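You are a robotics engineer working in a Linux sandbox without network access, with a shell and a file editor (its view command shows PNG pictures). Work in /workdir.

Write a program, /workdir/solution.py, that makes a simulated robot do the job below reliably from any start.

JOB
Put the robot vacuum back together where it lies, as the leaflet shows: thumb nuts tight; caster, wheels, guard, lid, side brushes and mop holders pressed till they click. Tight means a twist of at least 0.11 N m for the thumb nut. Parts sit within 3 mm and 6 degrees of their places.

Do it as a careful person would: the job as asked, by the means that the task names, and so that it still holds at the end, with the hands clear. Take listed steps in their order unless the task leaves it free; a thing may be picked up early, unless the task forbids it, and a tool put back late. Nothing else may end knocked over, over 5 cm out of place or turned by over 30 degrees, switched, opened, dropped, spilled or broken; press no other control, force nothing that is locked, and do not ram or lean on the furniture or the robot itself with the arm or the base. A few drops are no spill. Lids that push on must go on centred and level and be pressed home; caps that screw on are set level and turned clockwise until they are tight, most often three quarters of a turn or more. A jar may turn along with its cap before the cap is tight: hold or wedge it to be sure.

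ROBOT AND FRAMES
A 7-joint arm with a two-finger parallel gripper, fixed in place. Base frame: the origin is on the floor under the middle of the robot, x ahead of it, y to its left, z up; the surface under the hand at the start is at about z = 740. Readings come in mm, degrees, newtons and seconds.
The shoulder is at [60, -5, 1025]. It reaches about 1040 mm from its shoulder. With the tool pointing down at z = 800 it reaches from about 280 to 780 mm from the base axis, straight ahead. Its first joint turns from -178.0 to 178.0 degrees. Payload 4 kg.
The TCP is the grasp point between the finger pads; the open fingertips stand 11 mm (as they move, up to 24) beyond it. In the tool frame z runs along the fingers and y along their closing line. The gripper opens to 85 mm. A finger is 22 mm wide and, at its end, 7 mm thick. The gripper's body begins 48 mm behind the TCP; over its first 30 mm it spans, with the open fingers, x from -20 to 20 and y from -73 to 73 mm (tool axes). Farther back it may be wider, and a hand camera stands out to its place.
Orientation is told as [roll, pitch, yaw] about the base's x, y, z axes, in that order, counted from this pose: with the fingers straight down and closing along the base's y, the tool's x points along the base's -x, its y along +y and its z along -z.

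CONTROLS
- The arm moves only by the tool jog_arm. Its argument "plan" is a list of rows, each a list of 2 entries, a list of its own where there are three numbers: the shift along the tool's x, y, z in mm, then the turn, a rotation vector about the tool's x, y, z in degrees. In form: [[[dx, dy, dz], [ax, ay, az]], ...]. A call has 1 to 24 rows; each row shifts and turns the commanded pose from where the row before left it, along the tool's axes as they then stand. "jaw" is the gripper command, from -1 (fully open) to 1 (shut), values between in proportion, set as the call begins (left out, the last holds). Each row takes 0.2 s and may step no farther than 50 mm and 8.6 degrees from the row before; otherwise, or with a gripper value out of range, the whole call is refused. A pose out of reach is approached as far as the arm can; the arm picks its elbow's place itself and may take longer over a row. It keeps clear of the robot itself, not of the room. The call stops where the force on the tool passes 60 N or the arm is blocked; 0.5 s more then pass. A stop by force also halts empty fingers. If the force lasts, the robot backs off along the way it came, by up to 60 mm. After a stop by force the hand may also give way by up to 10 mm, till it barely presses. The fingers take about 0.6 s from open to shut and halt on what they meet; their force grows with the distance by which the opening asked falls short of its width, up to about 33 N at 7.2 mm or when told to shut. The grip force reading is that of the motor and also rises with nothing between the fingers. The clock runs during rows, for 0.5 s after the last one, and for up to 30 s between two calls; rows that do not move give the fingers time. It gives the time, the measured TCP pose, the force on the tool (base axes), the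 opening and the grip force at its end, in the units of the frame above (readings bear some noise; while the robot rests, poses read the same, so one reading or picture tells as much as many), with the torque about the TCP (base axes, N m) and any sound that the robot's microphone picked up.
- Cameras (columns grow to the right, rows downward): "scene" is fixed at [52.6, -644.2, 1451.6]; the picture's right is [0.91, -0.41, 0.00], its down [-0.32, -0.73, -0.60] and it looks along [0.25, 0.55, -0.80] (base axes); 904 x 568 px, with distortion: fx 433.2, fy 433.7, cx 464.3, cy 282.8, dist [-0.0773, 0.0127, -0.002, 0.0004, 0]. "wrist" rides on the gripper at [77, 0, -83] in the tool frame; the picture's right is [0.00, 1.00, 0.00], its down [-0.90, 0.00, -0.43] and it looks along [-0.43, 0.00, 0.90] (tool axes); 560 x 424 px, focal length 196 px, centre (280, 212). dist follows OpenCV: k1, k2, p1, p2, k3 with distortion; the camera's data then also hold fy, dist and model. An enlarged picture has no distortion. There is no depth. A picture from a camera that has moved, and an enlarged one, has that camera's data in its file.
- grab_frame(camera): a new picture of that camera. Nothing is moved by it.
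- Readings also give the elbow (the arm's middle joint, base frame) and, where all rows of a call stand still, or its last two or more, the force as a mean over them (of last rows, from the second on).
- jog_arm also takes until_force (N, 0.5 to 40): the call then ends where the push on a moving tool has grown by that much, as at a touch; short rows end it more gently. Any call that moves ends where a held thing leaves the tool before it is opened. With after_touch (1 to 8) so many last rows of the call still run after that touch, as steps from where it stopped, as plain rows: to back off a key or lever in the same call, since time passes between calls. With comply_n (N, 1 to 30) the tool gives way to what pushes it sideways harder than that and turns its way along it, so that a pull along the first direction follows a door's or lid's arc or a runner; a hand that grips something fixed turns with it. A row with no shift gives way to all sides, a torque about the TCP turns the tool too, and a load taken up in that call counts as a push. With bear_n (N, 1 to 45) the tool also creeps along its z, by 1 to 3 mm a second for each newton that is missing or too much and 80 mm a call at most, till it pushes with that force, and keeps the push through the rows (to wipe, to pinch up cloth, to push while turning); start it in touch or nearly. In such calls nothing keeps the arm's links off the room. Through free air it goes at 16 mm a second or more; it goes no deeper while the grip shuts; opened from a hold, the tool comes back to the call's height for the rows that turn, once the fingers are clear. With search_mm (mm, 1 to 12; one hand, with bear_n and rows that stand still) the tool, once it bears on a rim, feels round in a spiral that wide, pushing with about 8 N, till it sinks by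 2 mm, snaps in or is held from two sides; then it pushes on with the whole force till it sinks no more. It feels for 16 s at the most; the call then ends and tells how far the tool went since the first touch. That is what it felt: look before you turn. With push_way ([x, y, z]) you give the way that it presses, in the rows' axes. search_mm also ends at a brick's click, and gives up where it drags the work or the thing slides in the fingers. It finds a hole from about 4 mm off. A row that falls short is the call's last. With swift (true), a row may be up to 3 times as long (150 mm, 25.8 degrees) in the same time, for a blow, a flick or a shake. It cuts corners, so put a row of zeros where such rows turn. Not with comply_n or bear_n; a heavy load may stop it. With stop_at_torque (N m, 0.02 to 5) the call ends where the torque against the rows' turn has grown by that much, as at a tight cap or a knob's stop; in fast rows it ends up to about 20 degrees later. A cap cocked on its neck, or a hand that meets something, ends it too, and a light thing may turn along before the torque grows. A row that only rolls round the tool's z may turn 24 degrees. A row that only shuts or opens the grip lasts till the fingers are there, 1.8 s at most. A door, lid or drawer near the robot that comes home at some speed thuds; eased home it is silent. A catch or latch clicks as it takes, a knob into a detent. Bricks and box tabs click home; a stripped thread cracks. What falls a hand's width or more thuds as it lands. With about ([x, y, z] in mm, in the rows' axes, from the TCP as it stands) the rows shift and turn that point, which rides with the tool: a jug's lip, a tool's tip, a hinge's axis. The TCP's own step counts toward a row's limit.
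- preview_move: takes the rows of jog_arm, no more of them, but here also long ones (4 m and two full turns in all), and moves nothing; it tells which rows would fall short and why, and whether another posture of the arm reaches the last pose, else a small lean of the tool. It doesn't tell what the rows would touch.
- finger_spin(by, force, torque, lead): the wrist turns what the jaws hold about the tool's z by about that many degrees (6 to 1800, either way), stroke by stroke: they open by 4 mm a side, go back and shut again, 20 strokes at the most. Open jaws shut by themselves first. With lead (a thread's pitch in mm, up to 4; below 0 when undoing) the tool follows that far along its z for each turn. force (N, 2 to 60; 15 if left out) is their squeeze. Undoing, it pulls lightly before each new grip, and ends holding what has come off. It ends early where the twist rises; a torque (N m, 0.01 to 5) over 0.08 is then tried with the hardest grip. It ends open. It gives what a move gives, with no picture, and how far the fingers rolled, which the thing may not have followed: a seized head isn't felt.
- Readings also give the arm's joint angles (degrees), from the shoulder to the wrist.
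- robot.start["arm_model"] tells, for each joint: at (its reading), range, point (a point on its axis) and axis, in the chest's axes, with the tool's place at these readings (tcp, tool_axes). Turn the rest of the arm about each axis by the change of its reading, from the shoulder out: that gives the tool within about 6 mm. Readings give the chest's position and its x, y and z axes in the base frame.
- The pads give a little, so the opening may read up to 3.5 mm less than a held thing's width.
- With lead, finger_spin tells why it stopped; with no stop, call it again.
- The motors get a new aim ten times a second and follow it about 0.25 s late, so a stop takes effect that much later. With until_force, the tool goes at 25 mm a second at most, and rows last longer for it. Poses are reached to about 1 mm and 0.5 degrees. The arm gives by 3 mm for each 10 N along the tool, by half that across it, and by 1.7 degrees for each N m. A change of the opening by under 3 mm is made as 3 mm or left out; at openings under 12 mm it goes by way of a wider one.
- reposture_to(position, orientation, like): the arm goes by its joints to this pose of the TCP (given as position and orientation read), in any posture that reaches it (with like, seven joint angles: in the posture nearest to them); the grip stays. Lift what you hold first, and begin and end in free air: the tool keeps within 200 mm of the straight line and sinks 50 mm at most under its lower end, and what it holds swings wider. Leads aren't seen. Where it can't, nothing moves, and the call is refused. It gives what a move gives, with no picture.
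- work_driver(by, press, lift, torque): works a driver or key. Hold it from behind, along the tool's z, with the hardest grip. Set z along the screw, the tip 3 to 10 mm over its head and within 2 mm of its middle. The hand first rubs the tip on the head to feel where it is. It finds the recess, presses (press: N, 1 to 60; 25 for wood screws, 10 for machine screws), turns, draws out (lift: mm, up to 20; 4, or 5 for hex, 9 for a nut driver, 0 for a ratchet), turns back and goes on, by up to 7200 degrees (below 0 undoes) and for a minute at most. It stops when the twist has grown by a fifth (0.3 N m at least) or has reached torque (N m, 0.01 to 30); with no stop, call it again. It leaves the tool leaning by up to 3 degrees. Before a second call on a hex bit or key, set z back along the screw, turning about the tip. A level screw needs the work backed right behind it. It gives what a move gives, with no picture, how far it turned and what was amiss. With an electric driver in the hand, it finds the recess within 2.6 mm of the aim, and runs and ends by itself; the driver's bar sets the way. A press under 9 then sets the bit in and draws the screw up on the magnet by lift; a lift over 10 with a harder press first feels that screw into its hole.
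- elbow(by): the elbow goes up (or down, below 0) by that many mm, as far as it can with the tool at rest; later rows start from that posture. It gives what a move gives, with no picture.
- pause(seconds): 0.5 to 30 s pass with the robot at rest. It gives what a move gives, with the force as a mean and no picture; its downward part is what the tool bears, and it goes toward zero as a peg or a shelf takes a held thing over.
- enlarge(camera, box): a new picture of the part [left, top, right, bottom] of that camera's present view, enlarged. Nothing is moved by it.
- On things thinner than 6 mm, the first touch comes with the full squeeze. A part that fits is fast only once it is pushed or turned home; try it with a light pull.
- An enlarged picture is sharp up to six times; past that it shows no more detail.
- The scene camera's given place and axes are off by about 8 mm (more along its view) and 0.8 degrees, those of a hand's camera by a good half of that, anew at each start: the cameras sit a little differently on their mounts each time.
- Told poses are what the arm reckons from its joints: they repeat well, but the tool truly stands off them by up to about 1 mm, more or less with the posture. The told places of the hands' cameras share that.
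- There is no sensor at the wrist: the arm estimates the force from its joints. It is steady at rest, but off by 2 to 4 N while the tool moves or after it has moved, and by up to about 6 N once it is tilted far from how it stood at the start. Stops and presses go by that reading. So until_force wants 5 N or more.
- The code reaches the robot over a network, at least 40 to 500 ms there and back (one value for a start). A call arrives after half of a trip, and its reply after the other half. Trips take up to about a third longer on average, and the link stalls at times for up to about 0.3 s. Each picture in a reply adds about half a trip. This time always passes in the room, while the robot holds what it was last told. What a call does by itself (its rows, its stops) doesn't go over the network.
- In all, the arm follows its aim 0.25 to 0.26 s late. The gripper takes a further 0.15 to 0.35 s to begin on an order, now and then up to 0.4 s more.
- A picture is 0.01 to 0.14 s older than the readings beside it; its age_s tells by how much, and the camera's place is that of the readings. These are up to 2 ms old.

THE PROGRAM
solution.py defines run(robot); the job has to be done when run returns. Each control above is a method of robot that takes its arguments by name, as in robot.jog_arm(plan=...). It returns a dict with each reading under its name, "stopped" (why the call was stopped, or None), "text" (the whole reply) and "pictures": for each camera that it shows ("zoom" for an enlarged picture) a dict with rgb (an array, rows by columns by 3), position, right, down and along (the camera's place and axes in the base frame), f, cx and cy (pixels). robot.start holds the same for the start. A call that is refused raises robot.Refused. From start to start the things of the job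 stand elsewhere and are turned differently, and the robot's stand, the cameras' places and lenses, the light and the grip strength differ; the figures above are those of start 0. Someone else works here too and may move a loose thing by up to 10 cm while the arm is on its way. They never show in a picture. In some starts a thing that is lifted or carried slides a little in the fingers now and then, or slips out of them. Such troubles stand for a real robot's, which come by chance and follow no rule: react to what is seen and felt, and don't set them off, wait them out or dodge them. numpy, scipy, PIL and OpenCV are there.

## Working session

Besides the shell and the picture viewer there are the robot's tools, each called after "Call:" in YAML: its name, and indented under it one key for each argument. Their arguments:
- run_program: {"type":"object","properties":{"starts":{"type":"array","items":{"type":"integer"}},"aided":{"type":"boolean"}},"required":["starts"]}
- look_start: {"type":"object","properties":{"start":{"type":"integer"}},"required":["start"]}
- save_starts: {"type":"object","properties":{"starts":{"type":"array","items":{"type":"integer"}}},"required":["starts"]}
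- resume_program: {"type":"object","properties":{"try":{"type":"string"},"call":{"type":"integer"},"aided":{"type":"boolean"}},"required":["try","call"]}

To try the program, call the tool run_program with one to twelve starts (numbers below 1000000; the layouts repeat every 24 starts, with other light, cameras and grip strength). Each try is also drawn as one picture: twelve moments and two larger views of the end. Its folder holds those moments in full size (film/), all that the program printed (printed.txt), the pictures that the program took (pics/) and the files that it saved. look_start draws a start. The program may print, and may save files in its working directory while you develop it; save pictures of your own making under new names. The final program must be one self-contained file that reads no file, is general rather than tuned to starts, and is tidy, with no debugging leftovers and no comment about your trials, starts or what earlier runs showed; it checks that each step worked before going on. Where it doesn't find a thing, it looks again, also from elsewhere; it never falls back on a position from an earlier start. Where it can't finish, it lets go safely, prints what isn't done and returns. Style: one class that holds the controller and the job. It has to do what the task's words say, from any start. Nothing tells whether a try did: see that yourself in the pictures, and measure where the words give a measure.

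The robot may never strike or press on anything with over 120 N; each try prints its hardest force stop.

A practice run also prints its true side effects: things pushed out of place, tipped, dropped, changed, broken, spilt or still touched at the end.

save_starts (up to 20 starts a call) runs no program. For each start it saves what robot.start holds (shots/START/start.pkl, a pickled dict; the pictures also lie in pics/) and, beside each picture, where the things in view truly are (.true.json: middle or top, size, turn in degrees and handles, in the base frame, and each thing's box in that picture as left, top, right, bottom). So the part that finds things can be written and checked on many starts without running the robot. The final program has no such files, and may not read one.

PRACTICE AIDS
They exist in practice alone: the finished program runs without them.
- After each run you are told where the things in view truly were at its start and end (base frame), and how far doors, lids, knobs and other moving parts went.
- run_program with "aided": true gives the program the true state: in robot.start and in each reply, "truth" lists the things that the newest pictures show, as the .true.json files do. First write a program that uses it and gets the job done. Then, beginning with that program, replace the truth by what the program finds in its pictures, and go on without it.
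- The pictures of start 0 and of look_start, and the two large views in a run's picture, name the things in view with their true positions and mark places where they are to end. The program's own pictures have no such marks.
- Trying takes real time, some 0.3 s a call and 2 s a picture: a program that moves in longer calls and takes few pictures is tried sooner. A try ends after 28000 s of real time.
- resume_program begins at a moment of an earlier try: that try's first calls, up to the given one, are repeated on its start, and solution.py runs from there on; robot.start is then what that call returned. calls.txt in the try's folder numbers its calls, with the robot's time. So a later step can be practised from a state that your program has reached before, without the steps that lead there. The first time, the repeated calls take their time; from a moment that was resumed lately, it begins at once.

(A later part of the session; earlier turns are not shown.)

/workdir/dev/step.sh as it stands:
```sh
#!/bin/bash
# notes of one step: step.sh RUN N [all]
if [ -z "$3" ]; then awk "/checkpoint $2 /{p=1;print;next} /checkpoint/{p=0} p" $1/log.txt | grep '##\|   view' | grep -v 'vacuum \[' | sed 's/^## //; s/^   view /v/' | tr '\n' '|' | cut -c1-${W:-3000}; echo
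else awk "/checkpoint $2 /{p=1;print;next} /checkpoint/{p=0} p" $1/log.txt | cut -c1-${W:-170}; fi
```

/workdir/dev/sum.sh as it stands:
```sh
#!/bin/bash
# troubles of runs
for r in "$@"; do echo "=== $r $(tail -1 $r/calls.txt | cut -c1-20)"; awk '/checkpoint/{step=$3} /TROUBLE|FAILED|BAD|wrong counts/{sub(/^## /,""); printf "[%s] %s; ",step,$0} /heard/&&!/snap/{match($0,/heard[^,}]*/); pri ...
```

```bash
cd /workdir; sed -n 1,320p dev/p5_job.py
```

```text
from p4_plan import *  #DEV
from tracer import trace  #DEV


# ---------------------------------------------------------------- the job

SQUEEZE = 9.0
TWIST = 0.21
PITCH = 1.0


class Assembler:
    """Drives the arm, keeps track of what lies where, and does the leaflet's steps one by one."""

    def __init__(self, robot):
        self.robot, self.state = robot, robot.start
        self.arm = arm_sizes(robot.start)
        self.aim = self.tool
        self.lens, self.balance, self.bias = np.eye(4), 1 / DECK_TINT, np.zeros(3)
        self.camera = make_view(robot.start["pictures"]["wrist"], self.lens, self.balance, self.bias)
        self.mount = inverse(self.tool) @ self.camera.told
        self.table = 740.0
        self.vacuum = self.outline = self.held = None
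        self.fixtures, self.loose, self.seated, self.mishaps = [], [], [], []
        self.clicked = False
        self.grasps = {sort.name: grasps_of(sort) for sort in KINDS}

    # ------------------------------------------------------------ state

    @property
    def tool(self):
        told = Rotation.from_euler("xyz", self.state["orientation"], degrees=True).as_matrix()
        return pose(self.state["position"], told @ np.diag([-1.0, 1.0, -1.0]))

    @property
    def opening(self):
        return float(np.clip(self.state["grip_width"], 0, OPEN))

    @property
    def halted(self):
        """Whether the last call was stopped or fell short."""
        return bool(self.state["stopped"]) or any(key.startswith("out of reach") for key in self.state)

    def fitted(self):
        return [(part.kind.model, self.vacuum @ part.seat) for part in self.seated]

    def forget(self, part):
        self.loose = [other for other in self.loose if other is not part]

    def things(self, but=None):
        """All that is known to stand in the room, as (shape, pose)."""
        if self.vacuum is None:
            return []
        return [(VACUUM, self.vacuum), *self.fixtures, *self.fitted(),
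                *[(part.kind.model, part.frame) for part in self.loose if part is not but]]

    # ------------------------------------------------------------ moving

    def take_in(self, reply):
        """Notes a reply's readings and sounds, and whether the held part is still in the fingers."""
        self.state = reply
        trace("reply", self)  #DEV
        self.clicked |= any(word in str(reply.get("heard")) for word in ("snap", "click"))
        if self.halted:
            self.aim = self.tool
        if self.held and (self.opening < self.held.width - 5 or reply["finger_force"] < 0.25 * self.held.force):
            self.held = None
            raise RuntimeError("it slipped out of the fingers")

    def send(self, poses, opening=None, **options):
        """Runs through the tool poses; returns whether nothing stopped the arm."""
        if opening is not None:
            options["jaw"] = float(np.clip(1 - 2 * opening / OPEN, -1, 1))
        poses = [step for start, goal in zip([self.aim, *poses], poses) for step in straight(start, goal)]
        for first in range(0, len(poses), 24):
            rows = []
            for goal in poses[first:first + 24]:
                step, self.aim = inverse(self.aim) @ goal, goal
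                rows.append([step[:3, 3].round(4).tolist(), rotvec(step[:3, :3]).round(4).tolist()])
            self.take_in(self.robot.jog_arm(plan=rows, **options))
            if self.halted:
                return False
        return True

    def glide(self, poses, opening=None):
        """Runs through poses in free air, and brings the reckoned aim closer to the measured pose."""
        if not self.send(poses, opening):
            raise RuntimeError("the arm was stopped on its way")
        error = difference(self.tool, self.aim)
        self.aim = nudged(self.aim, error * (0.6 if norm(error) < 2.5 else 1.0))

    def settle(self, goal, opening=None):
        """Goes to a near pose in free air, and once more if it ends far from it."""
        self.glide([goal, goal], opening)
        if norm(difference(goal, self.tool)) > 0.9:
            self.glide([goal, goal])

    def touch(self, goal, force, stride=1.5):
        """Creeps toward the goal; returns whether something was met on the way."""
        return not self.send(straight(self.aim, goal, stride), until_force=force)

    def set_fingers(self, opening):
        self.send([self.aim] * 4, opening)

    def gap_along(self, tools):
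        """The least distance of the hand and what it holds from anything known."""
        things = self.things()
        gap = hand_gap(things, self.table, tools, self.opening)
        if self.held:
            points = np.vstack([apply(tool @ self.held.local, self.held.kind.model.hull) for tool in tools])
            gap = min(gap, clearance(things, points).min(), points[:, 2].min() - self.table)
        return gap

    def raised(self, tool, height, radius):
        """The pose lifted to that height over the table and drawn in to that radius, or as the reach demands."""
        numbers = around_shoulder(self.arm, tool)
        numbers[1] = min(numbers[1], radius)
        numbers[2] = max(numbers[2], self.table + height - self.arm.shoulder[2])
        for inward in (0, 15, -15, 30, -30, 60, -60, 100, -100, -150):
            trial = from_shoulder(self.arm, numbers - inward * np.eye(6)[1])
            if posture(self.arm, trial, 12) is not None:
                return trial
        return from_shoulder(self.arm, numbers)

    def travel(self, goal, opening=None):
        """Goes to a pose in free air, on the lowest way round the shoulder that clears everything."""
        best = None
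        for height, radius in ((130, 1e3), (170, 1e3), (170, 600), (230, 1e3), (230, 500), (340, 500)):
            first, last = self.raised(self.aim, height, radius), self.raised(goal, height, radius)
            middle = swing(self.arm, first, last)
            merit = min(self.gap_along([first, *middle]), 18) - 9 * any(posture(self.arm, tool) is None for tool in middle)
            if best is None or merit > best[0]:
                best = merit, [first, *middle]
            if merit >= 18:
                break
        path = best[1]
        while path:
            piece, path = (path, []) if len(path) < 16 else (path[:12], path[12:])
            self.glide(piece, opening)
            if abs(self.state["joint angles"][2]) > 22 and posture(self.arm, self.aim) is not None:
                self.unwind(self.aim)
        self.glide([goal, goal])

    def unwind(self, goal):
        """Goes to a pose in free air by the joints, into the posture with the elbow up."""
        angles = Rotation.from_matrix(goal[:3, :3] @ np.diag([-1.0, 1.0, -1.0])).as_euler("xyz", degrees=True)
        reply = self.robot.reposture_to(position=goal[:3, 3].tolist(), orientation=angles.tolist(),
                                        like=posture(self.arm, goal).tolist())
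        self.aim = goal
        self.take_in(reply)

    # ------------------------------------------------------------ looking

    def picture(self, point=None, size=None):
        """A wrist picture that shows about size mm round point, or all that the camera sees."""
        half = np.array(self.camera.rgb.shape[1::-1]) / 2
        centre, zoom = half, 1.0
        if point is not None:
            local = apply(inverse(self.tool @ self.mount @ self.lens), point)
            zoom = np.clip(2 * half[1] * local[2] / (self.camera.f * size), 1, 6)
            centre = np.clip(half + self.camera.f * local[:2] / local[2], half / zoom, 2 * half - half / zoom)
        edges = np.r_[centre - half / zoom, centre + half / zoom].round().astype(int).tolist()
        zoomed = self.robot.enlarge(camera="wrist", box=edges)["pictures"]["zoom"]
        view = make_view(zoomed, self.lens, self.balance, self.bias)
        view.tool = view.told @ inverse(self.mount)
        view.hand = [(hand_shape(self.opening), view.tool)]
        return view

    def viewpoint(self, point, distance, twist=0.0):
        """A free pose in which the camera sees point from about that far, as steeply as the reach allows."""
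        bearing = heading(point - self.arm.shoulder)
        choices = [(slant, farther) for slant in range(-40, 65, 5) for farther in (0, 60, 120, 240, 400)]
        for slant, farther in sorted(choices, key=lambda choice: abs(choice[0]) + choice[1] / 4):
            lean = turn(turn(UP, bearing)[:, 1], -slant)
            axes = lean @ pointing(bearing + twist, 10.5)
            tool = pose(point + (distance + farther) * lean[:, 2] - axes @ self.mount[:3, 3], axes)
            if (posture(self.arm, tool, 14) is not None and tool[2, 3] > self.table + 120
                    and around_shoulder(self.arm, tool)[1] > 260 and abs(wrap(heading(tool[:3, 3]) - bearing)) < 90
                    and hand_gap(self.things(), self.table, [tool], OPEN) > 25):
                return tool
        raise RuntimeError("there is no place to look from")

    def look_at(self, point, distance, size, twist=0.0):
        self.travel(self.viewpoint(point, distance, twist), OPEN)
        return self.picture(point, size)

    def lookout(self, bearing, lean):
        """A pose high over everything that stands on the table."""
        return from_shoulder(self.arm, np.r_[bearing, 450 + 5 * lean, 100 + lean, 0, -lean, 0])

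    def find_vacuum(self):
        for bearing in (0, -45, 45, -90, 90):
            self.unwind(self.lookout(bearing, 5))
            view = self.picture()
            seeds = [self.arm.shoulder + turn(UP, bearing) @ (430, side, 0) for side in (-300, 0, 300)]
            frames = [flat(*seed[:2], self.table + DECK_HEIGHT, yaw) for seed in seeds for yaw in range(0, 360, 15)]
            frame, _, share = best_overlap(sketch(view, frames[24][:3, 3], 5), VACUUM, frames, 180, 15)
            if share > 0.45:
                view = self.look_at(frame[:3, 3], 380, 400)
                frame, _, share = best_overlap(sketch(view, frame[:3, 3], 3), VACUUM, [frame], 80, 10)
                trace("note", "vacuum", share)  #DEV
                if share > 0.5:
                    return frame, view
        raise RuntimeError("the vacuum is not to be seen")

    def calibrate(self):
        """Finds the vacuum, and learns from it the camera's tint and its true place on the hand."""
        frame, view = self.find_vacuum()
        plain = [(x, y, 0) for x in (-55, 55) for y in (-100, -75, 75, 100)]
        tint = np.median(sample(view, view.smooth, apply(frame, plain)), axis=0)
        self.balance = tint.mean() / tint * DECK_TINT
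        views, tools = [view], [self.tool]
        for twist in (60, 120, 90, 0, -60, -120, -90):
            views.append(self.look_at(frame[:3, 3], 260 if twist % 60 == 0 else 320, 340, twist))
            tools.append(self.tool)
        self.mount, self.bias = mounting(views, tools)
        trace("note", "mount", self.mount[:3, 3], self.bias)  #DEV
        for view in views:
            view.frame = view.told = shifted(view.told, -self.bias)
        self.lens, self.vacuum = calibrate(views, frame, None)
        self.table = self.vacuum[2, 3] - DECK_HEIGHT
        trace("note", "lens", difference(self.lens, np.eye(4)), self.vacuum[:3, 3])  #DEV
        spot = apply(self.vacuum, (-60, 62, 0))
        tool = pose(spot + fingertip(0) * UP, pointing(heading(spot - self.arm.shoulder)))
        self.travel(shifted(tool, 16 * UP), 0)
        if not self.touch(shifted(tool, -16 * UP), 8):
            raise RuntimeError("the deck is not where it is seen")
        self.lens, self.vacuum = calibrate(views, frame, self.tool[2, 3] - fingertip(0))
        self.table = self.vacuum[2, 3] - DECK_HEIGHT
        trace("note", "lens", difference(self.lens, np.eye(4)), self.vacuum[:3, 3])  #DEV

    def map_room(self):
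        """Finds the table's edges, the leaflet and the wall behind it."""
        bearing = heading(self.vacuum[:3, 3] - self.arm.shoulder)
        views = []
        for side, lean in ((-55, 0), (-45, 32), (0, 32), (0, 0), (45, 32), (55, 0)):
            self.travel(self.lookout(bearing + side, lean))
            views.append(self.picture())
        self.outline = table_outline(views, np.r_[self.vacuum[:2, 3], self.table])
        frames = [flat(*self.vacuum[:2, 3], self.table, bearing + side) @ flat(260, 0, 0, yaw - side)
                  for side in (-40, 0, 40) for yaw in range(-48, 49, 12)]
        coarse = sketch(views[2], frames[13][:3, 3], 9, self.things())
        frame = best_overlap(coarse, LEAFLET, frames, 170, 12)[0]
        frame, _, share = best_overlap(coarse, LEAFLET, [frame], 80, 12)
        frame, support = fit(views[1:5], LEAFLET, frame, (20, 20, 0.1, 0.01, 0.01, 5), self.things(), (25, 15, 8, 4, 2))
        trace("note", "leaflet", frame[:3, 3], heading(frame[:3, 0]), share, support, self.outline.ravel())  #DEV
        if share > 0.3:
            self.fixtures.append((LEAFLET, frame))
        sides = [(start + end) / 2 for start, end in zip(self.outline, np.roll(self.outline, 1, 0))]
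        outward = unit(np.array(sides) - self.outline.mean(0))
        back = (outward @ frame[:2, 0]).argmax()
        self.fixtures.append((WALL, flat(*sides[back], self.table, heading(outward[back]))))

    def notice(self, view):
        """Brings the list of loose parts up to date with a picture of the table."""
        centre = on_plane(view, np.array(view.rgb.shape[1::-1]) / 2, self.table)[0]
        for part in list(self.loose):
            model = part.kind.model
            if in_picture(view, project(view, apply(part.frame, model.hull))).mean() > 0.9:
                others = self.things(part)
                frame, area, share = overlap(sketch(view, part.frame[:3, 3], 2, others), model, part.frame, 8)
                frame, support = fit_lying(view, part.kind, frame, others)
                if share + support > 1.25:
                    part.frame, part.trust = frame, share + support
                elif share + support < 1.0 and not hidden(view, model, part.frame, others):
                    trace("note", "forget", part.kind.name, share, support)  #DEV
                    self.forget(part)
        coarse = sketch(view, centre, 2, self.things())
        within = inside(self.outline, on_plane(coarse, coarse.pixels, self.table))
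        coarse.classes.flat[within < np.where(np.isin(coarse.classes.ravel(), (DARK, LIGHT)), 4, -40)] = MIXED
        for colour in (SKY, BLUE, GREEN, RED, PURPLE, TEAL, DARK, YELLOW, LIGHT):
            for middle in patches(coarse, colour):
                point = on_plane(coarse, middle, self.table + 10)[0]
                if clearance(self.things(), point[None])[0] > 5:
                    part = recognise(view, coarse, colour, point - 10 * UP, self.things())
                    if part:
                        self.loose.append(part)
                        blank_out(coarse, [(part.kind.model, part.frame)])
        trace("view", self, view)  #DEV

    def survey(self, twist=0.0, wanted=None):
        """Looks over the table piece by piece, until a part of the wanted kind is seen."""
        corner, sides = self.outline[0], sorted(self.outline[[1, 3]] - self.outline[0], key=norm)
        counts = [int(np.ceil(norm(side) / 280)) for side in sides]
        for row in range(counts[1]):
            for column in range(counts[0])[::-1 if row % 2 else 1]:
                point = corner + sides[0] * (column + 0.5) / counts[0] + sides[1] * (row + 0.5) / counts[1]
                if norm(point - self.arm.shoulder[:2]) < 1120:
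                    self.notice(self.look_at(np.r_[point, self.table], 420, 470, twist))
                    if any(part.kind is wanted for part in self.loose):
                        return

    # ------------------------------------------------------------ planning

    def fits(self, tool, grasp, things, margin):
        """Whether the opened hand has room at a tool pose and on its way there."""
        return hand_gap(things, self.table, [tool, backed(tool, 22), backed(tool, 50)], grasp.opening) > margin

    def can_take(self, part, frame, grasp, margin, shunned):
        tool = taking(grasp, frame)
        return (not any(alike(tool, other) for other in shunned) and self.fits(tool, grasp, self.things(part), margin)
                and self.fits(tool, grasp, [(part.kind.model, frame)], 0.3))

    def free_spots(self, part):
        """Bare places on the table within easy reach, the roomiest first."""
        steps = np.arange(-700.0, 701, 20)
        points = np.array([(x, y, self.table + 8) for x in steps for y in steps]) + self.arm.shoulder * (1, 1, 0)
        radius = np.linalg.norm(points[:, :2] - self.arm.shoulder[:2], axis=1)
        chosen = (radius > 330) & (radius < 640) & (inside(self.outline, points) > 110)
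        chosen &= np.linalg.norm(points[:, :2] - self.vacuum[:2, 3], axis=1) < 560
        points, radius = points[chosen], radius[chosen]
        room = clearance(self.things(part), points, 120.0)
        merit = room - 0.08 * np.abs(radius - 490) - 0.02 * np.linalg.norm(points - part.frame[:3, 3], axis=1)
        spots, taken = [], [tool[:2, 3] for tool in self.mishaps]
        for index in np.argsort(-merit):
            if room[index] > 30 and all(norm(points[index, :2] - other) > 70 for other in taken):
                spots.append(points[index] - 8 * UP)
                taken.append(points[index, :2])
            if len(spots) == 4:
                break
```

```bash
cd /workdir; sed -n 321,610p dev/p5_job.py
```

```text
        return spots

    def next_move(self, part, frame, place, stops, margin, shunned):
        """The best grasp of a part lying at frame and where to take it, if it gets home with that many stops."""
        sort, things = part.kind, self.things(part)
        if stops == 0:
            goals = seat_poses(sort, self.vacuum, place) if frame[2, 2] > 0.9 else []
        else:
            lying = frame[:3, :3] if stops > 1 else EYE
            goals = [resting(sort.model, turn(UP, yaw) @ lying, spot)
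                     for spot in self.free_spots(part) for yaw in range(0, 360, 20)]
        picks = [(grasp.cost + strain(self.arm, taking(grasp, frame)), grasp)
                 for grasp in self.grasps[sort.name] if goals and (stops or grasp.seats) and faces_down(frame @ grasp.local)
                 and faces_down(goals[0] @ grasp.local) and (not grasp.skew or goals[0][2, :3] @ frame[2, :3] > 0.9)]
        picks = sorted((pick for pick in picks if pick[0] < np.inf), key=lambda pick: pick[0])
        picks = islice((pick for pick in picks if self.can_take(part, frame, pick[1], margin, shunned)), 10)
        options = [(cost + strain(self.arm, goal @ grasp.local) + (0.05 * index if stops else 0), index, grasp)
                   for cost, grasp in picks for index, goal in enumerate(goals)]
        dead_ends = set()
        for cost, index, grasp in sorted(options, key=lambda option: option[0]):
            goal = goals[index]
            if cost == np.inf or index in dead_ends:
                continue
            if stops == 0:
                if self.fits(shifted(goal, (sort.entry - sort.level) * UP) @ grasp.local, grasp, things, 1.0):
                    return Record(grasp=grasp, goal=goal, final=True)
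            elif self.fits(goal @ grasp.local, grasp, things, margin + 3):
                if (clearance(things, apply(goal, sort.model.hull)).min() > 12
                        and self.next_move(part, goal, place, stops - 1, margin, shunned)):
                    return Record(grasp=grasp, goal=goal, final=False)
                dead_ends.add(index)
        return None

    def plan(self, part, place):
        """The next move of a part toward its place, by a grasp that has not failed yet if there is one."""
        for shunned, margin, stops in product([self.mishaps, []][not self.mishaps:], (4.0, 1.0), range(3)):
            move = self.next_move(part, part.frame, place, stops, margin, shunned)
            if move:
                return move
        return None

    # ------------------------------------------------------------ handling

    def locate(self, sort, place):
        """A loose part of this kind, just seen from above; searches the table where none is known."""
        searches = [0, 70, -70]
        for _ in range(12):
            parts = sorted((part for part in self.loose if part.kind is sort), key=lambda part: -part.trust)
            part = next((part for part in parts if part is parts[-1] or self.plan(part, place)), None)
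            if part is None:
                if not searches:
                    break
                self.survey(searches.pop(0), sort)
                continue
            middle = apply(part.frame, sort.model.middle)
            self.notice(self.look_at(middle, 280, 340))
            self.forget(part)
            view = self.picture(middle, 2 * sort.model.radius + 70)
            coarse = sketch(view, middle, 1.2, self.things())
            part = recognise(view, coarse, sort.colour, np.r_[middle[:2], self.table], self.things())
            if part:
                self.loose.append(part)
                trace("note", "located", part.kind.name, part.frame[:3, 3], part.frame[2, 2], part.trust)  #DEV
                trace("view", self, view)  #DEV
                if part.kind is sort:
                    return part
        raise RuntimeError("it is not to be seen")

    def approach(self, part, grasp):
        """Brings the open hand close to a part, and returns the tool pose that takes it as seen from there."""
        sort, planned = part.kind, taking(grasp, part.frame)
        self.travel(overhead(planned), OPEN)
        view = self.picture(apply(part.frame, sort.model.middle), 2 * sort.model.radius + 60)
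        part.frame, support = fit_lying(view, sort, part.frame, self.things(part))
        trace("view", self, view)  #DEV
        tool = taking(grasp, part.frame)
        trace("note", "approach", difference(tool, planned), support)  #DEV
        if support < 0.45 or norm(difference(tool, planned)) > 10:
            raise RuntimeError("it no longer lies where it was seen")
        return tool

    def take(self, part, grasp):
        """Closes the fingers on a part and lifts it."""
        self.mishaps.append(taking(grasp, part.frame))
        tool = self.approach(part, grasp)
        self.glide([backed(tool, 40), backed(tool, 32), backed(tool, 28), backed(tool, 26)], grasp.opening)
        if self.touch(tool, 10, 4) or (inverse(self.tool) @ tool)[2, 3] > 2:
            raise RuntimeError("the fingers met something")
        self.set_fingers(max(grasp.width - SQUEEZE, 0))
        force, miss = self.state["finger_force"], (inverse(self.tool) @ tool)[:3, 3]
        trace("note", "gripped", part.kind.name, grasp.width, self.opening, force, miss)  #DEV
        if force < 0.7 or not (-SQUEEZE - 2 if part.kind.soft else -4.5) < self.opening - grasp.width < 3.5:
            self.set_fingers(grasp.opening)
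            raise RuntimeError("the fingers did not close on it")
        self.held = Record(kind=part.kind, local=shifted(inverse(grasp.local), miss * (1, 0, 1)), width=self.opening,
                           force=force)
        self.forget(part)
        self.mishaps.pop()
        self.glide([shifted(self.aim, height * UP) for height in (5, 15, 45)])
        self.look_at_hold()

    def look_at_hold(self):
        """Measures how the part sits in the fingers."""
        held, model = self.held, self.held.kind.model
        view = self.picture(apply(self.tool @ held.local, model.middle), 2 * model.radius + 30)
        frame, support = fit_held(view, held.kind, view.tool @ held.local)
        local = inverse(view.tool) @ frame
        trace("note", "hold", difference(local, held.local), support)  #DEV
        held.local = local
        trace("view", self, view)  #DEV

    def look_at_seat(self, seat):
        """Measures the vacuum from this very posture; returns the seat, moved along with a fitted part that holds it."""
        view = self.picture(apply(self.vacuum, np.r_[seat[:2, 3], 0]), 240)
        held = [(self.held.kind.model, view.tool @ self.held.local)]
        frame, support = fit([view], VACUUM, self.vacuum, (1.5, 1.5, 0.5, 0.02, 0.02, 0.5), self.fitted() + held)
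        trace("note", "vacuum", difference(frame, self.vacuum), support)  #DEV
        if support < 0.5:
            raise RuntimeError("the vacuum is not where it was")
        self.vacuum = flat(*frame[:3, 3], heading(frame[:3, 0]))
        trace("view", self, view)  #DEV
        for host in self.seated:
            if host.kind.name == "dust cassette" and norm(host.seat[:2, 3] - seat[:2, 3]) < 3:
                known = self.vacuum @ host.seat
                frame, support = fit([view], host.kind.model, known, (0.4, 0.4, 0.1, 0.05, 0.05, 0.4), held, (1.2, 0.7, 0.5))
                trace("note", "host", difference(frame, known), support)  #DEV
                return nudged(self.vacuum @ seat, difference(frame, known) * (1, 1, 0, 0, 0, 1))
        return self.vacuum @ seat

    def let_go(self):
        """Opens the fingers a little and draws them back."""
        width, self.held = self.held.width, None
        self.set_fingers(min(width + 10, OPEN))
        self.back_off()

    def back_off(self):
        self.send([backed(self.aim, 8), backed(self.aim, 30), *[shifted(backed(self.aim, 35), 15 * UP)] * 2])
        self.aim = self.tool

    def set_down(self, goal):
        """Stands the held part on the table."""
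        sort = self.held.kind
        self.travel(shifted(goal, 45 * UP) @ inverse(self.held.local))
        self.look_at_hold()
        tool = goal @ inverse(self.held.local)
        self.glide([shifted(tool, 30 * UP), shifted(tool, 15 * UP)])
        self.touch(shifted(tool, -5 * UP), 6)
        trace("note", "set down", self.tool[2, 3] - tool[2, 3])  #DEV
        if self.tool[2, 3] > tool[2, 3] + 8:
            self.mishaps.append(goal)
            raise RuntimeError("something is in the way on the table")
        self.let_go()
        self.loose.append(Record(kind=sort, frame=goal, trust=3.0))

    def held_level(self):
        return (inverse(self.vacuum) @ self.tool @ self.held.local)[2, 3]

    def align(self, seat):
        """Brings the held part just over its seat; returns the tool pose that would have it seated."""
        sort, tool = self.held.kind, self.vacuum @ seat @ inverse(self.held.local)
        rise = sort.entry - sort.level
        if norm(difference(shifted(tool, rise * UP), self.aim)) > 30:
            self.travel(shifted(tool, (rise + 30) * UP))
        for height in (10, 3):
            self.look_at_hold()
            tool = self.look_at_seat(seat) @ inverse(self.held.local)
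            if lean_of(tool) > 28 or posture(self.arm, tool) is None:
                raise RuntimeError("it has turned too far in the fingers")
            self.settle(shifted(tool, (rise + height) * UP))
        return tool

    def insert(self, seat, feel):
        """Lowers the held part into its seat, as far as the fingers can go with it; returns whether it went in."""
        sort, tool = self.held.kind, self.align(seat)
        tips = apply(inverse(self.held.local), [(x, 0, fingertip(self.opening)) for x in (-11, 11)])
        lowest = max(sort.level - 12, min(sort.entry, 0) + 1 - tips[:, 2].min())
        deep = max(sort.entry - (2.3 if sort.fastening == THREAD else 4), sort.level + 1.8, lowest + 1)

        def went_in():
            trace("note", "lowered", self.held_level(), deep, lowest, self.clicked)  #DEV
            return self.clicked or self.held_level() < deep

        self.touch(shifted(tool, (lowest - sort.level) * UP), 8)
        if not went_in() and sort.fastening == CLICK:
            self.touch(shifted(self.aim, -10 * UP), 20)
        elif self.held_level() < deep:
            return True
        if not went_in() and feel and sort.entry >= 0:
            self.send([self.aim] * 3, bear_n=6 if sort.soft else 12, search_mm=3)
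            self.aim = self.tool
            trace("note", "searched", self.held_level(), self.state.get("the tool went since the first touch"), (self.state["stopped"] or "")[18:60])  #DEV
            self.touch(shifted(self.aim, -10 * UP if self.held_level() > lowest + 1 else -UP), 8)
        if went_in():
            return True
        self.send([shifted(self.aim, (sort.entry + 14 - self.held_level()) * UP)] * 3)
        self.aim = self.tool
        return False

    def tighten(self, part):
        """Runs the nut between the fingers down its stud; returns whether it came tight."""
        self.held, stud = None, (self.vacuum @ part.seat)[:3, 3]
        for degrees in (360, *[720] * 6):
            self.take_in(self.robot.finger_spin(by=degrees, force=20, torque=TWIST, lead=PITCH))
            self.aim, reason = self.tool, self.state["stopped"] or ""
            trace("note", "spun", self.tool[:3, 3] - stud - fingertip(22) * UP, lean_of(self.tool), self.state.get("fingers rolled"), reason)  #DEV
            if reason:
                break
            self.settle(pose(stud + (fingertip(22) + 4) * UP, pointing(heading(self.tool[:3, 0]))))
        self.back_off()
        return "twist" in reason

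    def push_home(self, part, side):
        """Presses on a part with the fingertips; returns whether it then stands as high as it should."""
        sort = part.kind
        tool = pose(apply(self.vacuum @ part.seat, (0, 0, sort.top + fingertip(sort.straddle))), pointing(side))
        above = shifted(tool, (sort.entry - sort.level + 14) * UP)
        if norm(difference(above, self.aim)[3:]) > 30:
            self.travel(shifted(above, 10 * UP))
        self.glide([above] * 4, sort.straddle)
        self.touch(shifted(tool, -32 * UP), 36 if sort.fastening == CLICK else 6 if sort.soft else 12, 2.5)
        proud = self.tool[2, 3] - tool[2, 3]
        trace("note", "pushed", proud, self.clicked)  #DEV
        self.send([above, above])
        self.aim = self.tool
        allowed = 2.5 if sort.fastening == CLICK else 1.4
        return -allowed - sort.give < proud < allowed

    def seat(self, goal):
        """Puts the held part into its seat and fastens it."""
        sort = self.held.kind
        part, self.clicked = Record(kind=sort, seat=inverse(self.vacuum) @ goal), False
        if not any(self.insert(part.seat, feel) for feel in (False, True, True)):
            raise RuntimeError("it does not go into its seat")
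        side = heading(self.tool[:3, 0])
        if sort.fastening == THREAD:
            self.clicked = self.tighten(part)
        else:
            self.let_go()
        self.seated.append(part)
        if not any(self.push_home(part, side) and (self.clicked or not sort.fastening) for _ in range(3)):
            trace("note", "BAD SEAT", sort.name, self.clicked)  #DEV
            print("BAD SEAT", sort.name, self.clicked)  #DEV

    def put_aside(self):
        """Stands the held part on a free spot of the table, the same way up as it hangs."""
        held = self.held
        axes = (self.tool @ held.local)[:3, :3]
        up = np.round(axes[2] / np.abs(axes[2]).max() * 0.51)
        lying = Rotation.align_vectors([UP], [up])[0].as_matrix()
        part, things = Record(kind=held.kind, frame=self.tool @ held.local), self.things()
        goals = [resting(held.kind.model, turn(UP, yaw) @ lying, spot)
                 for spot in self.free_spots(part) for yaw in range(0, 360, 20)]
        for goal in sorted(goals, key=lambda goal: strain(self.arm, goal @ inverse(held.local))):
            if (hand_gap(things, self.table, [goal @ inverse(held.local)], self.opening + 10) > 2
                    and clearance(things, apply(goal, held.kind.model.hull)).min() > 12):
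                return self.set_down(goal)
        raise RuntimeError("there is no room to set it down")

    def fit_part(self, sort, place):
        """One step of the leaflet, begun afresh whenever something goes wrong."""
        troubles, self.mishaps = [], []
        for _ in range(14):
            try:
                if self.held:
                    self.put_aside()
                part = self.locate(sort, place)
                move = self.plan(part, place)
                if move is None:
                    raise RuntimeError("the hand cannot get at it")
                trace("note", "move", sort.name, "final", move.final, "tilt", move.grasp.tilt, "skew", move.grasp.skew)  #DEV
                self.take(part, move.grasp)
                if move.final:
                    return self.seat(move.goal)
                self.set_down(move.goal)
            except (RuntimeError, self.robot.Refused) as trouble:
                trace("note", "TROUBLE", sort.name, trouble)  #DEV
                troubles.append(str(trouble))
                self.back_off()
                if troubles.count(troubles[-1]) > (0 if "to be seen" in troubles[-1] else 3):
                    break
        raise RuntimeError(troubles[-1] if troubles else "it cannot be brought into a grip for its seat")
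```

```bash
cd /workdir; ls runs | tail -20; bash dev/sum.sh runs/017_*; cat dev/tracer.py; cat dev/replay.py; cat dev/vis.py; cat dev/ed.py
```

```text
014_start17
014_start21
014_start4
014_start6
014_start7
015_start21
015_start7
016_start7
017_start26
017_start27
017_start29
017_start32
017_start33
017_start34
017_start35
017_start36
017_start37
017_start38
017_start39
017_start40
=== runs/017_start26 1066 1852.2 s enlarg
[] wrong counts {}; [1] TROUBLE ball caster it does not go into its seat; [2] heard': 'thud'; [2] TROUBLE battery pack it slipped out of the fingers; [2] TROUBLE battery pack the hand cannot get at it; [2] TROUBLE battery pack the hand cannot get at it; [2] TROUBLE battery pack the hand cannot get at it; [2] TROUBLE battery pack the hand cannot get at it; [2] FAILED the hand cannot get at it; [11] heard': 'thud'; [11] TROUBLE cassette lid it slipped out of the fingers; [15] TROUBLE drive wheel it slipped out of the fingers; [15] heard': 'thud'; [15] TROUBLE drive wheel it slipped out of the fingers; [15] heard': 'thud'; [15] TROUBLE drive wheel it slipped out of the fingers; 
=== runs/017_start27 970 1909.8 s enlarge
[] wrong counts {'foam filter': 2}; [2] TROUBLE battery pack it slipped out of the fingers; [2] TROUBLE battery pack it slipped out of the fingers; [4] TROUBLE thumb nut it slipped out of the fingers; 
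=== runs/017_start29 922 2038.8 s enlarge
[] wrong counts {}; [9] BAD SEAT foam filter False; [13] heard': 'thud'; [13] TROUBLE side brush it slipped out of the fingers; [15] TROUBLE drive wheel it slipped out of the fingers; [19] heard': 'thud'; [19] TROUBLE mop pad it slipped out of the fingers; 
=== runs/017_start32 13 36.5 s enlarge

=== runs/017_start33 29 46.8 s enlarge

=== runs/017_start34 967 1799.7 s enlarge
[] wrong counts {}; [0] TROUBLE water cartridge it slipped out of the fingers; [0] TROUBLE water cartridge the fingers did not close on it; [14] TROUBLE drive wheel it slipped out of the fingers; [14] heard': 'thud'; [14] TROUBLE drive wheel it slipped out of the fingers; [18] TROUBLE mop pad it has turned too far in the fingers; 
=== runs/017_start35 840 1584.1 s enlarge
[] wrong counts {}; [1] TROUBLE ball caster the fingers met something; [1] TROUBLE ball caster the fingers did not close on it; [1] TROUBLE ball caster the fingers did not close on it; [1] TROUBLE ball caster the fingers did not close on it; [1] TROUBLE ball caster the fingers did not close on it; [1] FAILED the fingers did not close on it; [13] TROUBLE side brush it slipped out of the fingers; [15] TROUBLE drive wheel it slipped out of the fingers; 
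=== runs/017_start36 801 1600.0 s enlarge
[] wrong counts {'foam filter': 3}; 
=== runs/017_start37 840 1555.3 s enlarge
[] wrong counts {}; 
=== runs/017_start38 759 2071.2 s enlarge
[] wrong counts {}; [16] TROUBLE mop holder the hand cannot get at it; [16] TROUBLE mop holder the hand cannot get at it; [16] TROUBLE mop holder the hand cannot get at it; [16] TROUBLE mop holder the hand cannot get at it; [16] FAILED the hand cannot get at it; [18] TROUBLE mop pad the hand cannot get at it; [18] TROUBLE mop pad the hand cannot get at it; [18] TROUBLE mop pad the hand cannot get at it; [18] TROUBLE mop pad the hand cannot get at it; [18] FAILED the hand cannot get at it; 
=== runs/017_start39 964 1836.5 s enlarge
[] wrong counts {}; [3] TROUBLE battery cover the fingers did not close on it; [18] TROUBLE mop pad it has turned too far in the fingers; [19] TROUBLE mop pad it has turned too far in the fingers; 
=== runs/017_start40 970 1878.7 s enlarge
[] wrong counts {'ball caster': 2, 'foam filter': 3}; [1] TROUBLE ball caster it slipped out of the fingers; [1] heard': 'thud'; [15] TROUBLE drive wheel it slipped out of the fingers; [15] TROUBLE drive wheel it slipped out of the fingers; 
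import numpy as np, pickle, cv2
from p4_plan import *
from PIL import Image
np.set_printoptions(suppress=True,precision=2,linewidth=200)
LOG=open('log.txt','a'); N=[0]; CALLS=[0]
def fmt(a):
    if isinstance(a,(float,np.floating)): return '%.2f'%a
    if isinstance(a,np.ndarray): return '['+' '.join('%.2f'%x for x in a.ravel())+']'
    return str(a)
def log(*a): print(*map(fmt,a),file=LOG,flush=True)
def overlay(view,things,others=()):
    im=np.ascontiguousarray(view.rgb).copy()
    for m,f in things:
        if not len(m.edges): continue
        p,_,rim=visible_edges(view,m,f,[*view.hand,*[t for t in things if t[1] is not f]])
        for q,r in zip(project(view,p)-.5,rim): cv2.circle(im,(int(round(q[0]*16)),int(round(q[1]*16))),10,(255,0,255) if r else (0,255,0),-1,cv2.LINE_AA,4)
    return im
def trace(what,*a):
    if what=='note': log('##',*a)
    elif what=='reply':
        s=a[0]; r=s.state
        log('   t%.0f'%r['time'],np.array(r['position']),'lean %.0f'%lean_of(s.tool),'F',np.array(r['ft_force']),'w',r['grip_width'],r['finger_force'],'j3 %.0f j7 %.0f'%(r['joint angles'][2],r['joint angles'][6]),
            'err %.1f'%norm(difference(s.tool,s.aim)),(r['stopped'] or '').replace('the force on the tool changed by as much as was asked','TOUCH').split(';')[0][:120],{k:v for k,v in r.items() if not k.startswith('stopped in') and k not in ('stopped','text','time','position','orientation','ft_force','moment','grip_width','finger_force','joint angles','elbow','chest position','chest axes','pictures','truth','mean force',"joints allow a turn about the tool's z of")} or '')
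    elif what=='view':
        s,view=a[:2]; N[0]+=1; things=s.things()
        if s.held: things.append((s.held.kind.model,view.tool@s.held.local))
        im=overlay(view,things); Image.fromarray(im).save('v%03d.jpg'%N[0],quality=90); log('   view',N[0])
        pickle.dump(dict(told=view.told,f=view.f,centre=view.centre,opening=s.opening,vacuum=s.vacuum,held=s.held and (s.held.kind.name,s.held.local),loose=[(p.kind.name,p.frame) for p in s.loose],seated=[(p.kind.name,p.seat) for p in s.seated]),open('v%03d.pkl'%N[0],'wb'))
import sys,os,time; sys.path.insert(0,'/workdir/dev'); os.makedirs('/tmp/rp',exist_ok=True); os.chdir('/tmp/rp')
from vis import *
from runner import *
import p3_sight,p5_job
class Dummy: start={}; Refused=KeyError
def world(run,ck='0'):
    a=load(Dummy(),f'/workdir/runs/{run}/ck_{ck}.pkl')
    a.fixtures=[(LEAFLET if len(m.edges) else WALL,f) for m,f in a.fixtures]
    return a
def view_of(a,p,opening=85):
    v=make_view(p,a.lens,a.balance,a.bias); v.tool=v.told@inverse(a.mount); v.hand=[(hand_shape(opening),v.tool)]; return v
def tiles(run,a):
    return [pic(f) for f in sorted(glob.glob(f'/workdir/runs/{run}/pics/*_zoom.png')) if int(os.path.basename(f)[:3])<=a.robot.n+1][13:]
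_IDX={}
def shot(run,n,a):
    """view n of a run, with the state that went with it"""
    d=pickle.load(open(f'/workdir/runs/{run}/v%03d.pkl'%n,'rb'))
    if run not in _IDX:
        fs=sorted(glob.glob(f'/workdir/runs/{run}/pics/*_zoom.json')); js=[json.load(open(f)) for f in fs]; js=[j.get('camera_data',j) for j in js]
        _IDX[run]=fs,np.array([[*j['position'],j['f'],j['cx'],j['cy']] for j in js])
    fs,K=_IDX[run]; k=np.abs(K-np.r_[d['told'][:3,3]+a.bias,d['f'],d['centre']]).sum(1).argmin()
    v=view_of(a,pic(fs[k][:-4]+'png'),d['opening'])
    a.vacuum=d['vacuum']; a.loose=[Record(kind=BY[n],frame=f,trust=1.5) for n,f in d['loose']]; a.seated=[Record(kind=BY[n],seat=f) for n,f in d['seated']]
    a.held=d['held'] and Record(kind=BY[d['held'][0]],local=d['held'][1])
    return v
import sys,pickle,glob; sys.path.insert(0,'/workdir/dev')
from p3_sight import *
from PIL import Image
PAL=np.array([(150,100,50),(30,30,30),(230,230,230),(255,0,0),(255,255,0),(0,200,0),(0,150,150),(100,200,255),(0,0,255),(160,0,255),(0,0,0),(255,128,128),(90,90,90)],np.uint8)
def grid(ims,cols,out='/tmp/m.png',scale=1):
    ims=[cv2.resize(np.ascontiguousarray(i),None,fx=scale,fy=scale,interpolation=cv2.INTER_AREA if scale<1 else cv2.INTER_NEAREST) for i in ims]
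    h=max(i.shape[0] for i in ims); w=max(i.shape[1] for i in ims)
    W=np.zeros((h*((len(ims)+cols-1)//cols),w*cols,3),np.uint8)
    for k,i in enumerate(ims): W[k//cols*h:k//cols*h+i.shape[0],k%cols*w:k%cols*w+i.shape[1]]=i
    Image.fromarray(W).save(out)
def data(s): return pickle.load(open(f'/workdir/runs/009_start{s}/data.pkl','rb'))
def overlay(view,things,scale=1,others=()):
    im=cv2.resize(view.rgb,None,fx=scale,fy=scale,interpolation=cv2.INTER_CUBIC)
    for m,f in things:
        if not len(m.edges): continue
        p,_,rim=visible_edges(view,m,f,others)
        for q,r in zip(project(view,p)*scale-.5,rim): cv2.circle(im,(int(round(q[0]*16)),int(round(q[1]*16))),12,(255,0,255) if r else (0,255,0),-1,cv2.LINE_AA,4)
    return im
import json,os
def pic(f):
    j=json.load(open(f[:-4]+'.json')); j=j.get('camera_data',j)
    j['rgb']=np.array(Image.open(f).convert('RGB')); return j
def zooms(run): return [pic(f) for f in sorted(glob.glob(f'/workdir/runs/{run}/pics/*_zoom.png'))]
def sub(f,a,b):
    s=open(f).read(); assert s.count(a)==1,(f,s.count(a),a); open(f,'w').write(s.replace(a,b))
def between(f,a,b,new):
    s=open(f).read(); i=s.index(a); j=s.index(b,i+1) if b else len(s); open(f,'w').write(s[:i]+new+s[j:])
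```

```bash
cd /workdir; ls runs/017_start26 | grep -v '^v[0-9]\|^ck_' ; bash dev/step.sh runs/017_start26 1; bash dev/step.sh runs/017_start26 2; grep -B6 -A3 'slipped' runs/017_start26/log.txt | cut -c1-200
```

```text
calls.txt
film
film.png
log.txt
pics
printed.txt
solution.py
#### checkpoint 1 call 128|v24|located ball caster [443.95 498.01 754.66] -0.00 1.81|v25|move ball caster final False tilt -90 skew 0|v26|approach [-0.07 0.07 0.01 -0.00 0.00 0.15] 0.90|gripped ball caster 30 30.00 27.00 [-0.30 0.08 -0.23]|hold [-0.06 0.13 -0.02 0.01 -0.04 0.01] 0.85|v27|hold [0.25 -0.03 0.02 0.03 -0.00 -0.06] 0.91|v28|set down 0.03|v29|located ball caster [384.59 503.63 739.61] 1.00 1.33|v30|move ball caster final True tilt 0 skew 0|v31|approach [0.02 -0.04 0.00 0.00 -0.00 -0.13] 0.68|gripped ball caster 30 30.00 27.40 [0.30 0.12 0.13]|hold [-0.29 0.19 -0.06 0.01 0.05 0.08] 0.82|v32|hold [0.09 0.02 -0.00 0.01 0.04 0.00] 0.72|v33|v34|hold [0.02 -0.02 -0.04 0.00 0.05 0.01] 0.77|v35|v36|lowered -3.33 -4 -13.99 False|lowered -3.53 -4 -13.99 False|lowered -3.53 -4 -13.99 False|hold [0.01 -0.04 -0.05 -0.00 0.06 0.00] 0.73|v37|v38|hold [-0.01 0.01 -0.04 0.00 0.06 0.04] 0.79|v39|v40|lowered -3.49 -4 -13.89 False|lowered -3.59 -4 -13.89 False|searched -2.31 [-2.7, 0.3, 1.1] |lowered -2.30 -4 -13.89 False|hold [-0.09 0.05 -0.04 -0.00 0.04 0.05] 0.73|v41|v42|hold [0.10 -0.04 -0.03 0.00 0.04 0.01] 0.68|v43|v44|lowered -3.68 -4 -13.80 False|lowered -3.78 -4 -13.80 False|searched -2.61 [-2.5, 1.2, 1.0] |lowered -2.61 -4 -13.80 False|TROUBLE ball caster it does not go into its seat|hold [-0.18 0.00 -0.01 0.00 0.00 -0.06] 0.77|v45|set down 0.07|v46|located ball caster [387.31 513.91 754.67] -0.00 1.82|v47|move ball caster final False tilt -90 skew 0|v48|approach [0.04 0.05 0.00 -0.00 0.00 0.14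] 0.97|gripped ball caster 30 30.00 27.20 [-0.42 0.26 0.38]|hold [-0.03 0.15 -0.06 0.01 -0.06 -0.07] 0.97|v49|hold [0.08 0.01 -0.01 -0.01 0.05 0.06] 0.91|v50|set down -0.02|v51|located ball caster [383.32 519.65 754.66] -0.00 1.84|v52|move ball caster final False tilt 60 skew 0|v53|approach [-0.11 0.27 0.01 -0.00 -0.00 -0.05] 0.96|gripped ball caster 30 30.00 32.60 [-0.17 -0.58 -0.24]|hold [0.06 0.20 -0.01 0.02 0.05 0.06] 0.96|v54|hold [0.09 0.02 -0.05 -0.00 -0.07 0.06] 0.98|v55|set down 0.36|v56|located ball caster [379.79 500.61 739.62] 1.00 1.81|v57|move ball caster final True tilt 0 skew 0|v58|approach [-0.10 0.22 0.00 0.00 0.00 0.00] 0.90|gripped ball caster 30 30.00 32.40 [-0.60 -0.70 0.82]|hold [0.05 0.16 -0.02 0.01 0.04 0.07] 0.87|v59|hold [0.26 -0.01 3.42 0.02 0.60 0.01] 0.91|v60|v61|hold [0.02 0.03 -0.01 0.01 0.04 -0.06] 0.89|v62|v63|lowered -18.04 -4 -18.07 False|pushed 0.53 True|

#### checkpoint 2 call 274|v64|located battery pack [564.38 260.66 739.62] 1.00 1.92|v65|move battery pack final True tilt 0 skew 0|v66|approach [0.38 0.10 0.03 -0.00 0.00 0.15] 0.99|gripped battery pack 38 38.10 26.50 [-0.16 0.11 -0.19]|hold [-0.15 0.22 -0.10 -0.00 -0.17 0.10] 0.98|v67|TROUBLE battery pack it slipped out of the fingers|v68|v69|v70|v71|v72|v73|v74|v75|v76|located battery pack [615.89 135.58 769.92] -1.00 1.80|v77|TROUBLE battery pack the hand cannot get at it|v78|located battery pack [616.10 135.79 769.92] -1.00 1.84|v79|TROUBLE battery pack the hand cannot get at it|v80|located battery pack [616.00 135.67 769.92] -1.00 1.83|v81|TROUBLE battery pack the hand cannot get at it|v82|located battery pack [615.82 135.46 769.92] -1.00 1.84|v83|TROUBLE battery pack the hand cannot get at it|FAILED the hand cannot get at it|

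   t438 [564.90 260.90 777.10] lean 0 F [1.10 -0.80 2.10] w 38.10 26.50 j3 -4 j7 -19 err 0.3  
## gripped battery pack 38 38.10 26.50 [-0.16 0.11 -0.19]
   t439 [564.10 260.70 821.50] lean 0 F [1.10 -2.20 -0.90] w 38.10 27.00 j3 -4 j7 -19 err 1.1  
## hold [-0.15 0.22 -0.10 -0.00 -0.17 0.10] 0.98
   view 67
   t441 [574.00 206.40 909.40] lean 0 F [1.10 0.00 0.70] w 29.20 0.10 j3 0 j7 -29 err 255.3 stopped in row 5: the held thing left the tool {'heard': 'thud'}
## TROUBLE battery pack it slipped out of the fingers
   t442 [573.70 206.40 959.60] lean 0 F [0.60 -1.70 1.80] w 29.20 0.00 j3 0 j7 -29 err 0.4  
   t446 [584.90 -238.10 1019.90] lean 6 F [2.10 -0.20 0.60] w 85.10 0.00 j3 10 j7 -8 err 0.3  
   t448 [372.50 -503.20 1064.30] lean 10 F [1.10 -0.80 0.30] w 85.10 0.10 j3 17 j7 6 err 1.1  
--
   t1211 [322.10 -409.60 769.80] lean 0 F [1.30 -0.10 2.00] w 40.00 32.60 j3 2 j7 55 err 1.0  
## gripped cassette lid 40 40.00 32.60 [-0.33 -0.84 0.25]
   t1212 [321.60 -408.50 815.20] lean 0 F [1.10 0.00 1.80] w 40.00 32.60 j3 2 j7 54 err 0.8  
## hold [-0.06 -0.02 -0.03 -0.01 0.13 0.16] 0.90
   view 155
   t1214 [347.70 -366.40 869.30] lean 0 F [1.40 -1.10 1.20] w 28.90 0.10 j3 2 j7 48 err 343.4 stopped in row 4: the held thing left the tool {'heard': 'thud'}
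## TROUBLE cassette lid it slipped out of the fingers
   t1215 [348.10 -366.10 919.20] lean 0 F [0.60 -1.50 1.70] w 31.80 0.10 j3 2 j7 48 err 0.4  
   t1218 [373.70 -503.90 1063.30] lean 10 F [1.70 0.00 1.60] w 85.10 0.10 j3 16 j7 6 err 0.8  
   t1220 [373.40 -503.60 1064.60] lean 10 F [1.70 -0.20 1.60] w 85.10 0.10 j3 16 j7 6 err 0.7  
--
   t1485 [440.20 300.70 798.90] lean 0 F [1.00 0.10 2.10] w 20.00 25.60 j3 -1 j7 1 err 0.5  {'stops so far': '1, the hardest at 63 N'}
## gripped drive wheel 20.40 20.00 25.60 [-0.23 0.41 0.22]
   t1486 [440.00 300.10 844.20] lean 0 F [1.20 -2.50 -1.90] w 20.00 26.00 j3 -1 j7 1 err 0.6  {'stops so far': '1, the hardest at 63 N'}
## hold [-0.05 -0.03 0.02 0.00 0.06 -0.08] 0.82
   view 211
   t1488 [449.80 283.50 970.20] lean 0 F [0.50 1.00 0.50] w 11.50 0.00 j3 -1 j7 2 err 441.9 stopped in row 4: the held thing left the tool {'stops so far': '1, the hardest at 63 N'}
## TROUBLE drive wheel it slipped out of the fingers
   t1489 [450.20 283.00 1020.80] lean 0 F [0.30 0.30 -0.30] w 11.50 0.10 j3 -2 j7 2 err 0.9  {'stops so far': '1, the hardest at 63 N'}
   t1493 [588.30 -84.60 1040.70] lean 5 F [2.00 -0.50 0.10] w 85.10 0.00 j3 14 j7 7 err 1.0  {'stops so far': '1, the hardest at 63 N'}
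   t1496 [373.50 -503.00 1063.10] lean 10 F [1.50 -0.10 -0.90] w 85.10 0.10 j3 29 j7 11 err 1.1  {'stops so far': '1, the hardest at 63 N'}
--
   t1548 [458.10 294.20 798.30] lean 0 F [2.10 -0.20 0.20] w 20.00 33.10 j3 -1 j7 4 err 0.5  {'stops so far': '1, the hardest at 63 N'}
## gripped drive wheel 20.40 20.00 33.10 [0.26 -0.07 -0.39]
   t1549 [458.00 294.10 843.90] lean 0 F [1.70 0.70 -1.60] w 20.00 33.10 j3 -1 j7 4 err 0.5  {'stops so far': '1, the hardest at 63 N'}
## hold [0.08 -0.02 0.01 0.02 -0.02 -0.02] 0.85
   view 226
   t1551 [463.20 285.40 969.00] lean 0 F [0.80 -0.40 0.60] w 8.90 0.10 j3 -2 j7 4 err 443.6 stopped in row 4: the held thing left the tool {'heard': 'thud', 'stops so far': '1, the hardest at 63 N'}
## TROUBLE drive wheel it slipped out of the fingers
   t1552 [463.20 285.10 1019.10] lean 0 F [1.70 -0.60 -0.70] w 11.10 0.20 j3 -2 j7 4 err 0.3  {'stops so far': '1, the hardest at 63 N'}
   t1556 [594.00 -88.60 1041.30] lean 5 F [0.90 -1.10 0.70] w 85.10 0.00 j3 13 j7 8 err 0.9  {'stops so far': '1, the hardest at 63 N'}
   t1560 [373.90 -503.50 1064.70] lean 11 F [1.80 -0.10 0.30] w 85.10 0.10 j3 29 j7 11 err 1.0  {'stops so far': '1, the hardest at 63 N'}
--
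   t1614 [458.80 297.50 799.00] lean 0 F [0.90 -0.70 0.50] w 20.00 27.20 j3 -1 j7 5 err 0.6  {'stops so far': '1, the hardest at 63 N'}
## gripped drive wheel 20.40 20.00 27.20 [0.26 0.44 0.31]
   t1615 [459.00 297.20 843.60] lean 0 F [0.50 -0.20 -2.30] w 20.00 28.10 j3 -1 j7 5 err 0.4  {'stops so far': '1, the hardest at 63 N'}
## hold [-0.19 -0.05 -0.01 -0.01 -0.01 0.08] 0.88
   view 241
   t1618 [512.50 152.90 969.40] lean 0 F [2.30 -0.80 -0.30] w 11.10 0.10 j3 5 j7 12 err 314.1 stopped in row 7: the held thing left the tool {'heard': 'thud', 'stops so far': '1, the hardest at 63 N'}
## TROUBLE drive wheel it slipped out of the fingers
   t1619 [512.00 152.40 1019.70] lean 0 F [0.50 -1.40 -0.30] w 11.10 0.10 j3 5 j7 12 err 0.7  {'stops so far': '1, the hardest at 63 N'}
   t1623 [550.70 -237.10 1044.40] lean 6 F [1.40 -0.50 -0.60] w 84.70 0.10 j3 20 j7 12 err 1.2  {'stops so far': '1, the hardest at 63 N'}
   t1625 [373.60 -503.30 1064.20] lean 11 F [1.90 -0.70 -0.20] w 84.70 0.10 j3 31 j7 12 err 0.4  {'stops so far': '1, the hardest at 63 N'}
```

```bash
cd /workdir; cat > dev/slips.py <<'EOF'
import sys,re,glob
for r in sys.argv[1:]:
    L=open(r+'/log.txt').read().split('\n')
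    for i,l in enumerate(L):
        if 'slipped' in l:
            m=re.search(r't(\d+) \[(.*?)\] lean (\d+)',L[i-1]); p=[round(float(x)) for x in m.group(2).split()]
            before=[x for x in L[:i] if 'located' in x][-1]
            after=[x for x in L[i+1:] if 'located' in x or 'FAILED' in x][:1]
            f=lambda x: re.sub(r'\.\d\d( |\])',r'\1',x.split('[')[-1],3)
            print(r[-7:],l[11:].replace(' it slipped out of the fingers',''),'| from',f(before)[:18],'| hand',p,'lean',m.group(3),'| then',f(after[0]) if after else None)
EOF
python3 dev/slips.py runs/017_*; cat runs/017_start26/printed.txt | cut -c1-400
```

```text
start26 battery pack | from 564 260 739] 1.00  | hand [574, 206, 909] lean 0 | then 615 135 769] -1.00 1.80
start26 cassette lid | from 322 -409 739] 1.00 | hand [348, -366, 869] lean 0 | then 321 -408 739] 1.00 1.96
start26 drive wheel | from 440 300 739] 1.00  | hand [450, 284, 970] lean 0 | then 458 294 739] 1.00 1.79
start26 drive wheel | from 458 294 739] 1.00  | hand [463, 285, 969] lean 0 | then 458 297 739] 1.00 1.75
start26 drive wheel | from 458 297 739] 1.00  | hand [512, 153, 969] lean 0 | then 495 218 739] 1.00 1.79
start27 battery pack | from 358 473 739] 1.00  | hand [358, 474, 823] lean 1 | then 365 454 758] 0.00 1.91
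start27 battery pack | from 419 521 739] 1.00  | hand [443, 487, 911] lean 1 | then 413 532 739] 1.00 1.88
start27 thumb nut | from 608 437 739] 1.00  | hand [610, 419, 868] lean 0 | then 282 491 739] 1.00 1.68
start29 side brush | from 560 -633 739] 1.00 | hand [373, 360, 910] lean 30 | then 370 385 739] 1.00 1.83
start29 drive wheel | from 495 150 758] 0.00  | hand [498, 228, 870] lean 69 | then 473 239 758] -0.00 1.41
start29 mop pad | from 550 -537 739] 1.00 | hand [507, -362, 911] lean 15 | then 525 -416 739] 1.00 1.80
start34 water cartridge | from 509 -671 740] 1.00 | hand [600, -554, 871] lean 23 | then 532 -607 753] 0.00 1.76
start34 drive wheel | from 439 300 740] 1.00  | hand [440, 301, 844] lean 0 | then 593 161 758] -0.00 1.62
start34 drive wheel | from 593 161 758] -0.00 | hand [546, 189, 871] lean 39 | then 576 103 758] 0.00 1.51
start35 side brush | from 685 -491 739] 1.00 | hand [684, -492, 817] lean 15 | then 687 -490 739] 1.00 1.81
start35 drive wheel | from 476 261 739] 1.00  | hand [496, 203, 909] lean 0 | then 477 262 739] 1.00 1.77
start40 ball caster | from 439 480 739] 1.00  | hand [440, 479, 823] lean 0 | then 410 497 754] -0.00 1.75
start40 drive wheel | from 809 286 757] -0.00 | hand [820, 257, 816] lean 30 | then 811 286 757] 0.00 1.39
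start40 drive wheel | from 811 286 757] 0.00  | hand [782, 271, 870] lean 25 | then 787 321 739] 1.00 1.85
2 battery pack the hand cannot get at it/workdir/dev/slips.py:9: DeprecationWarning: 'count' is passed as positional argument
  f=lambda x: re.sub(r'\.\d\d( |\])',r'\1',x.split('[')[-1],3)
```

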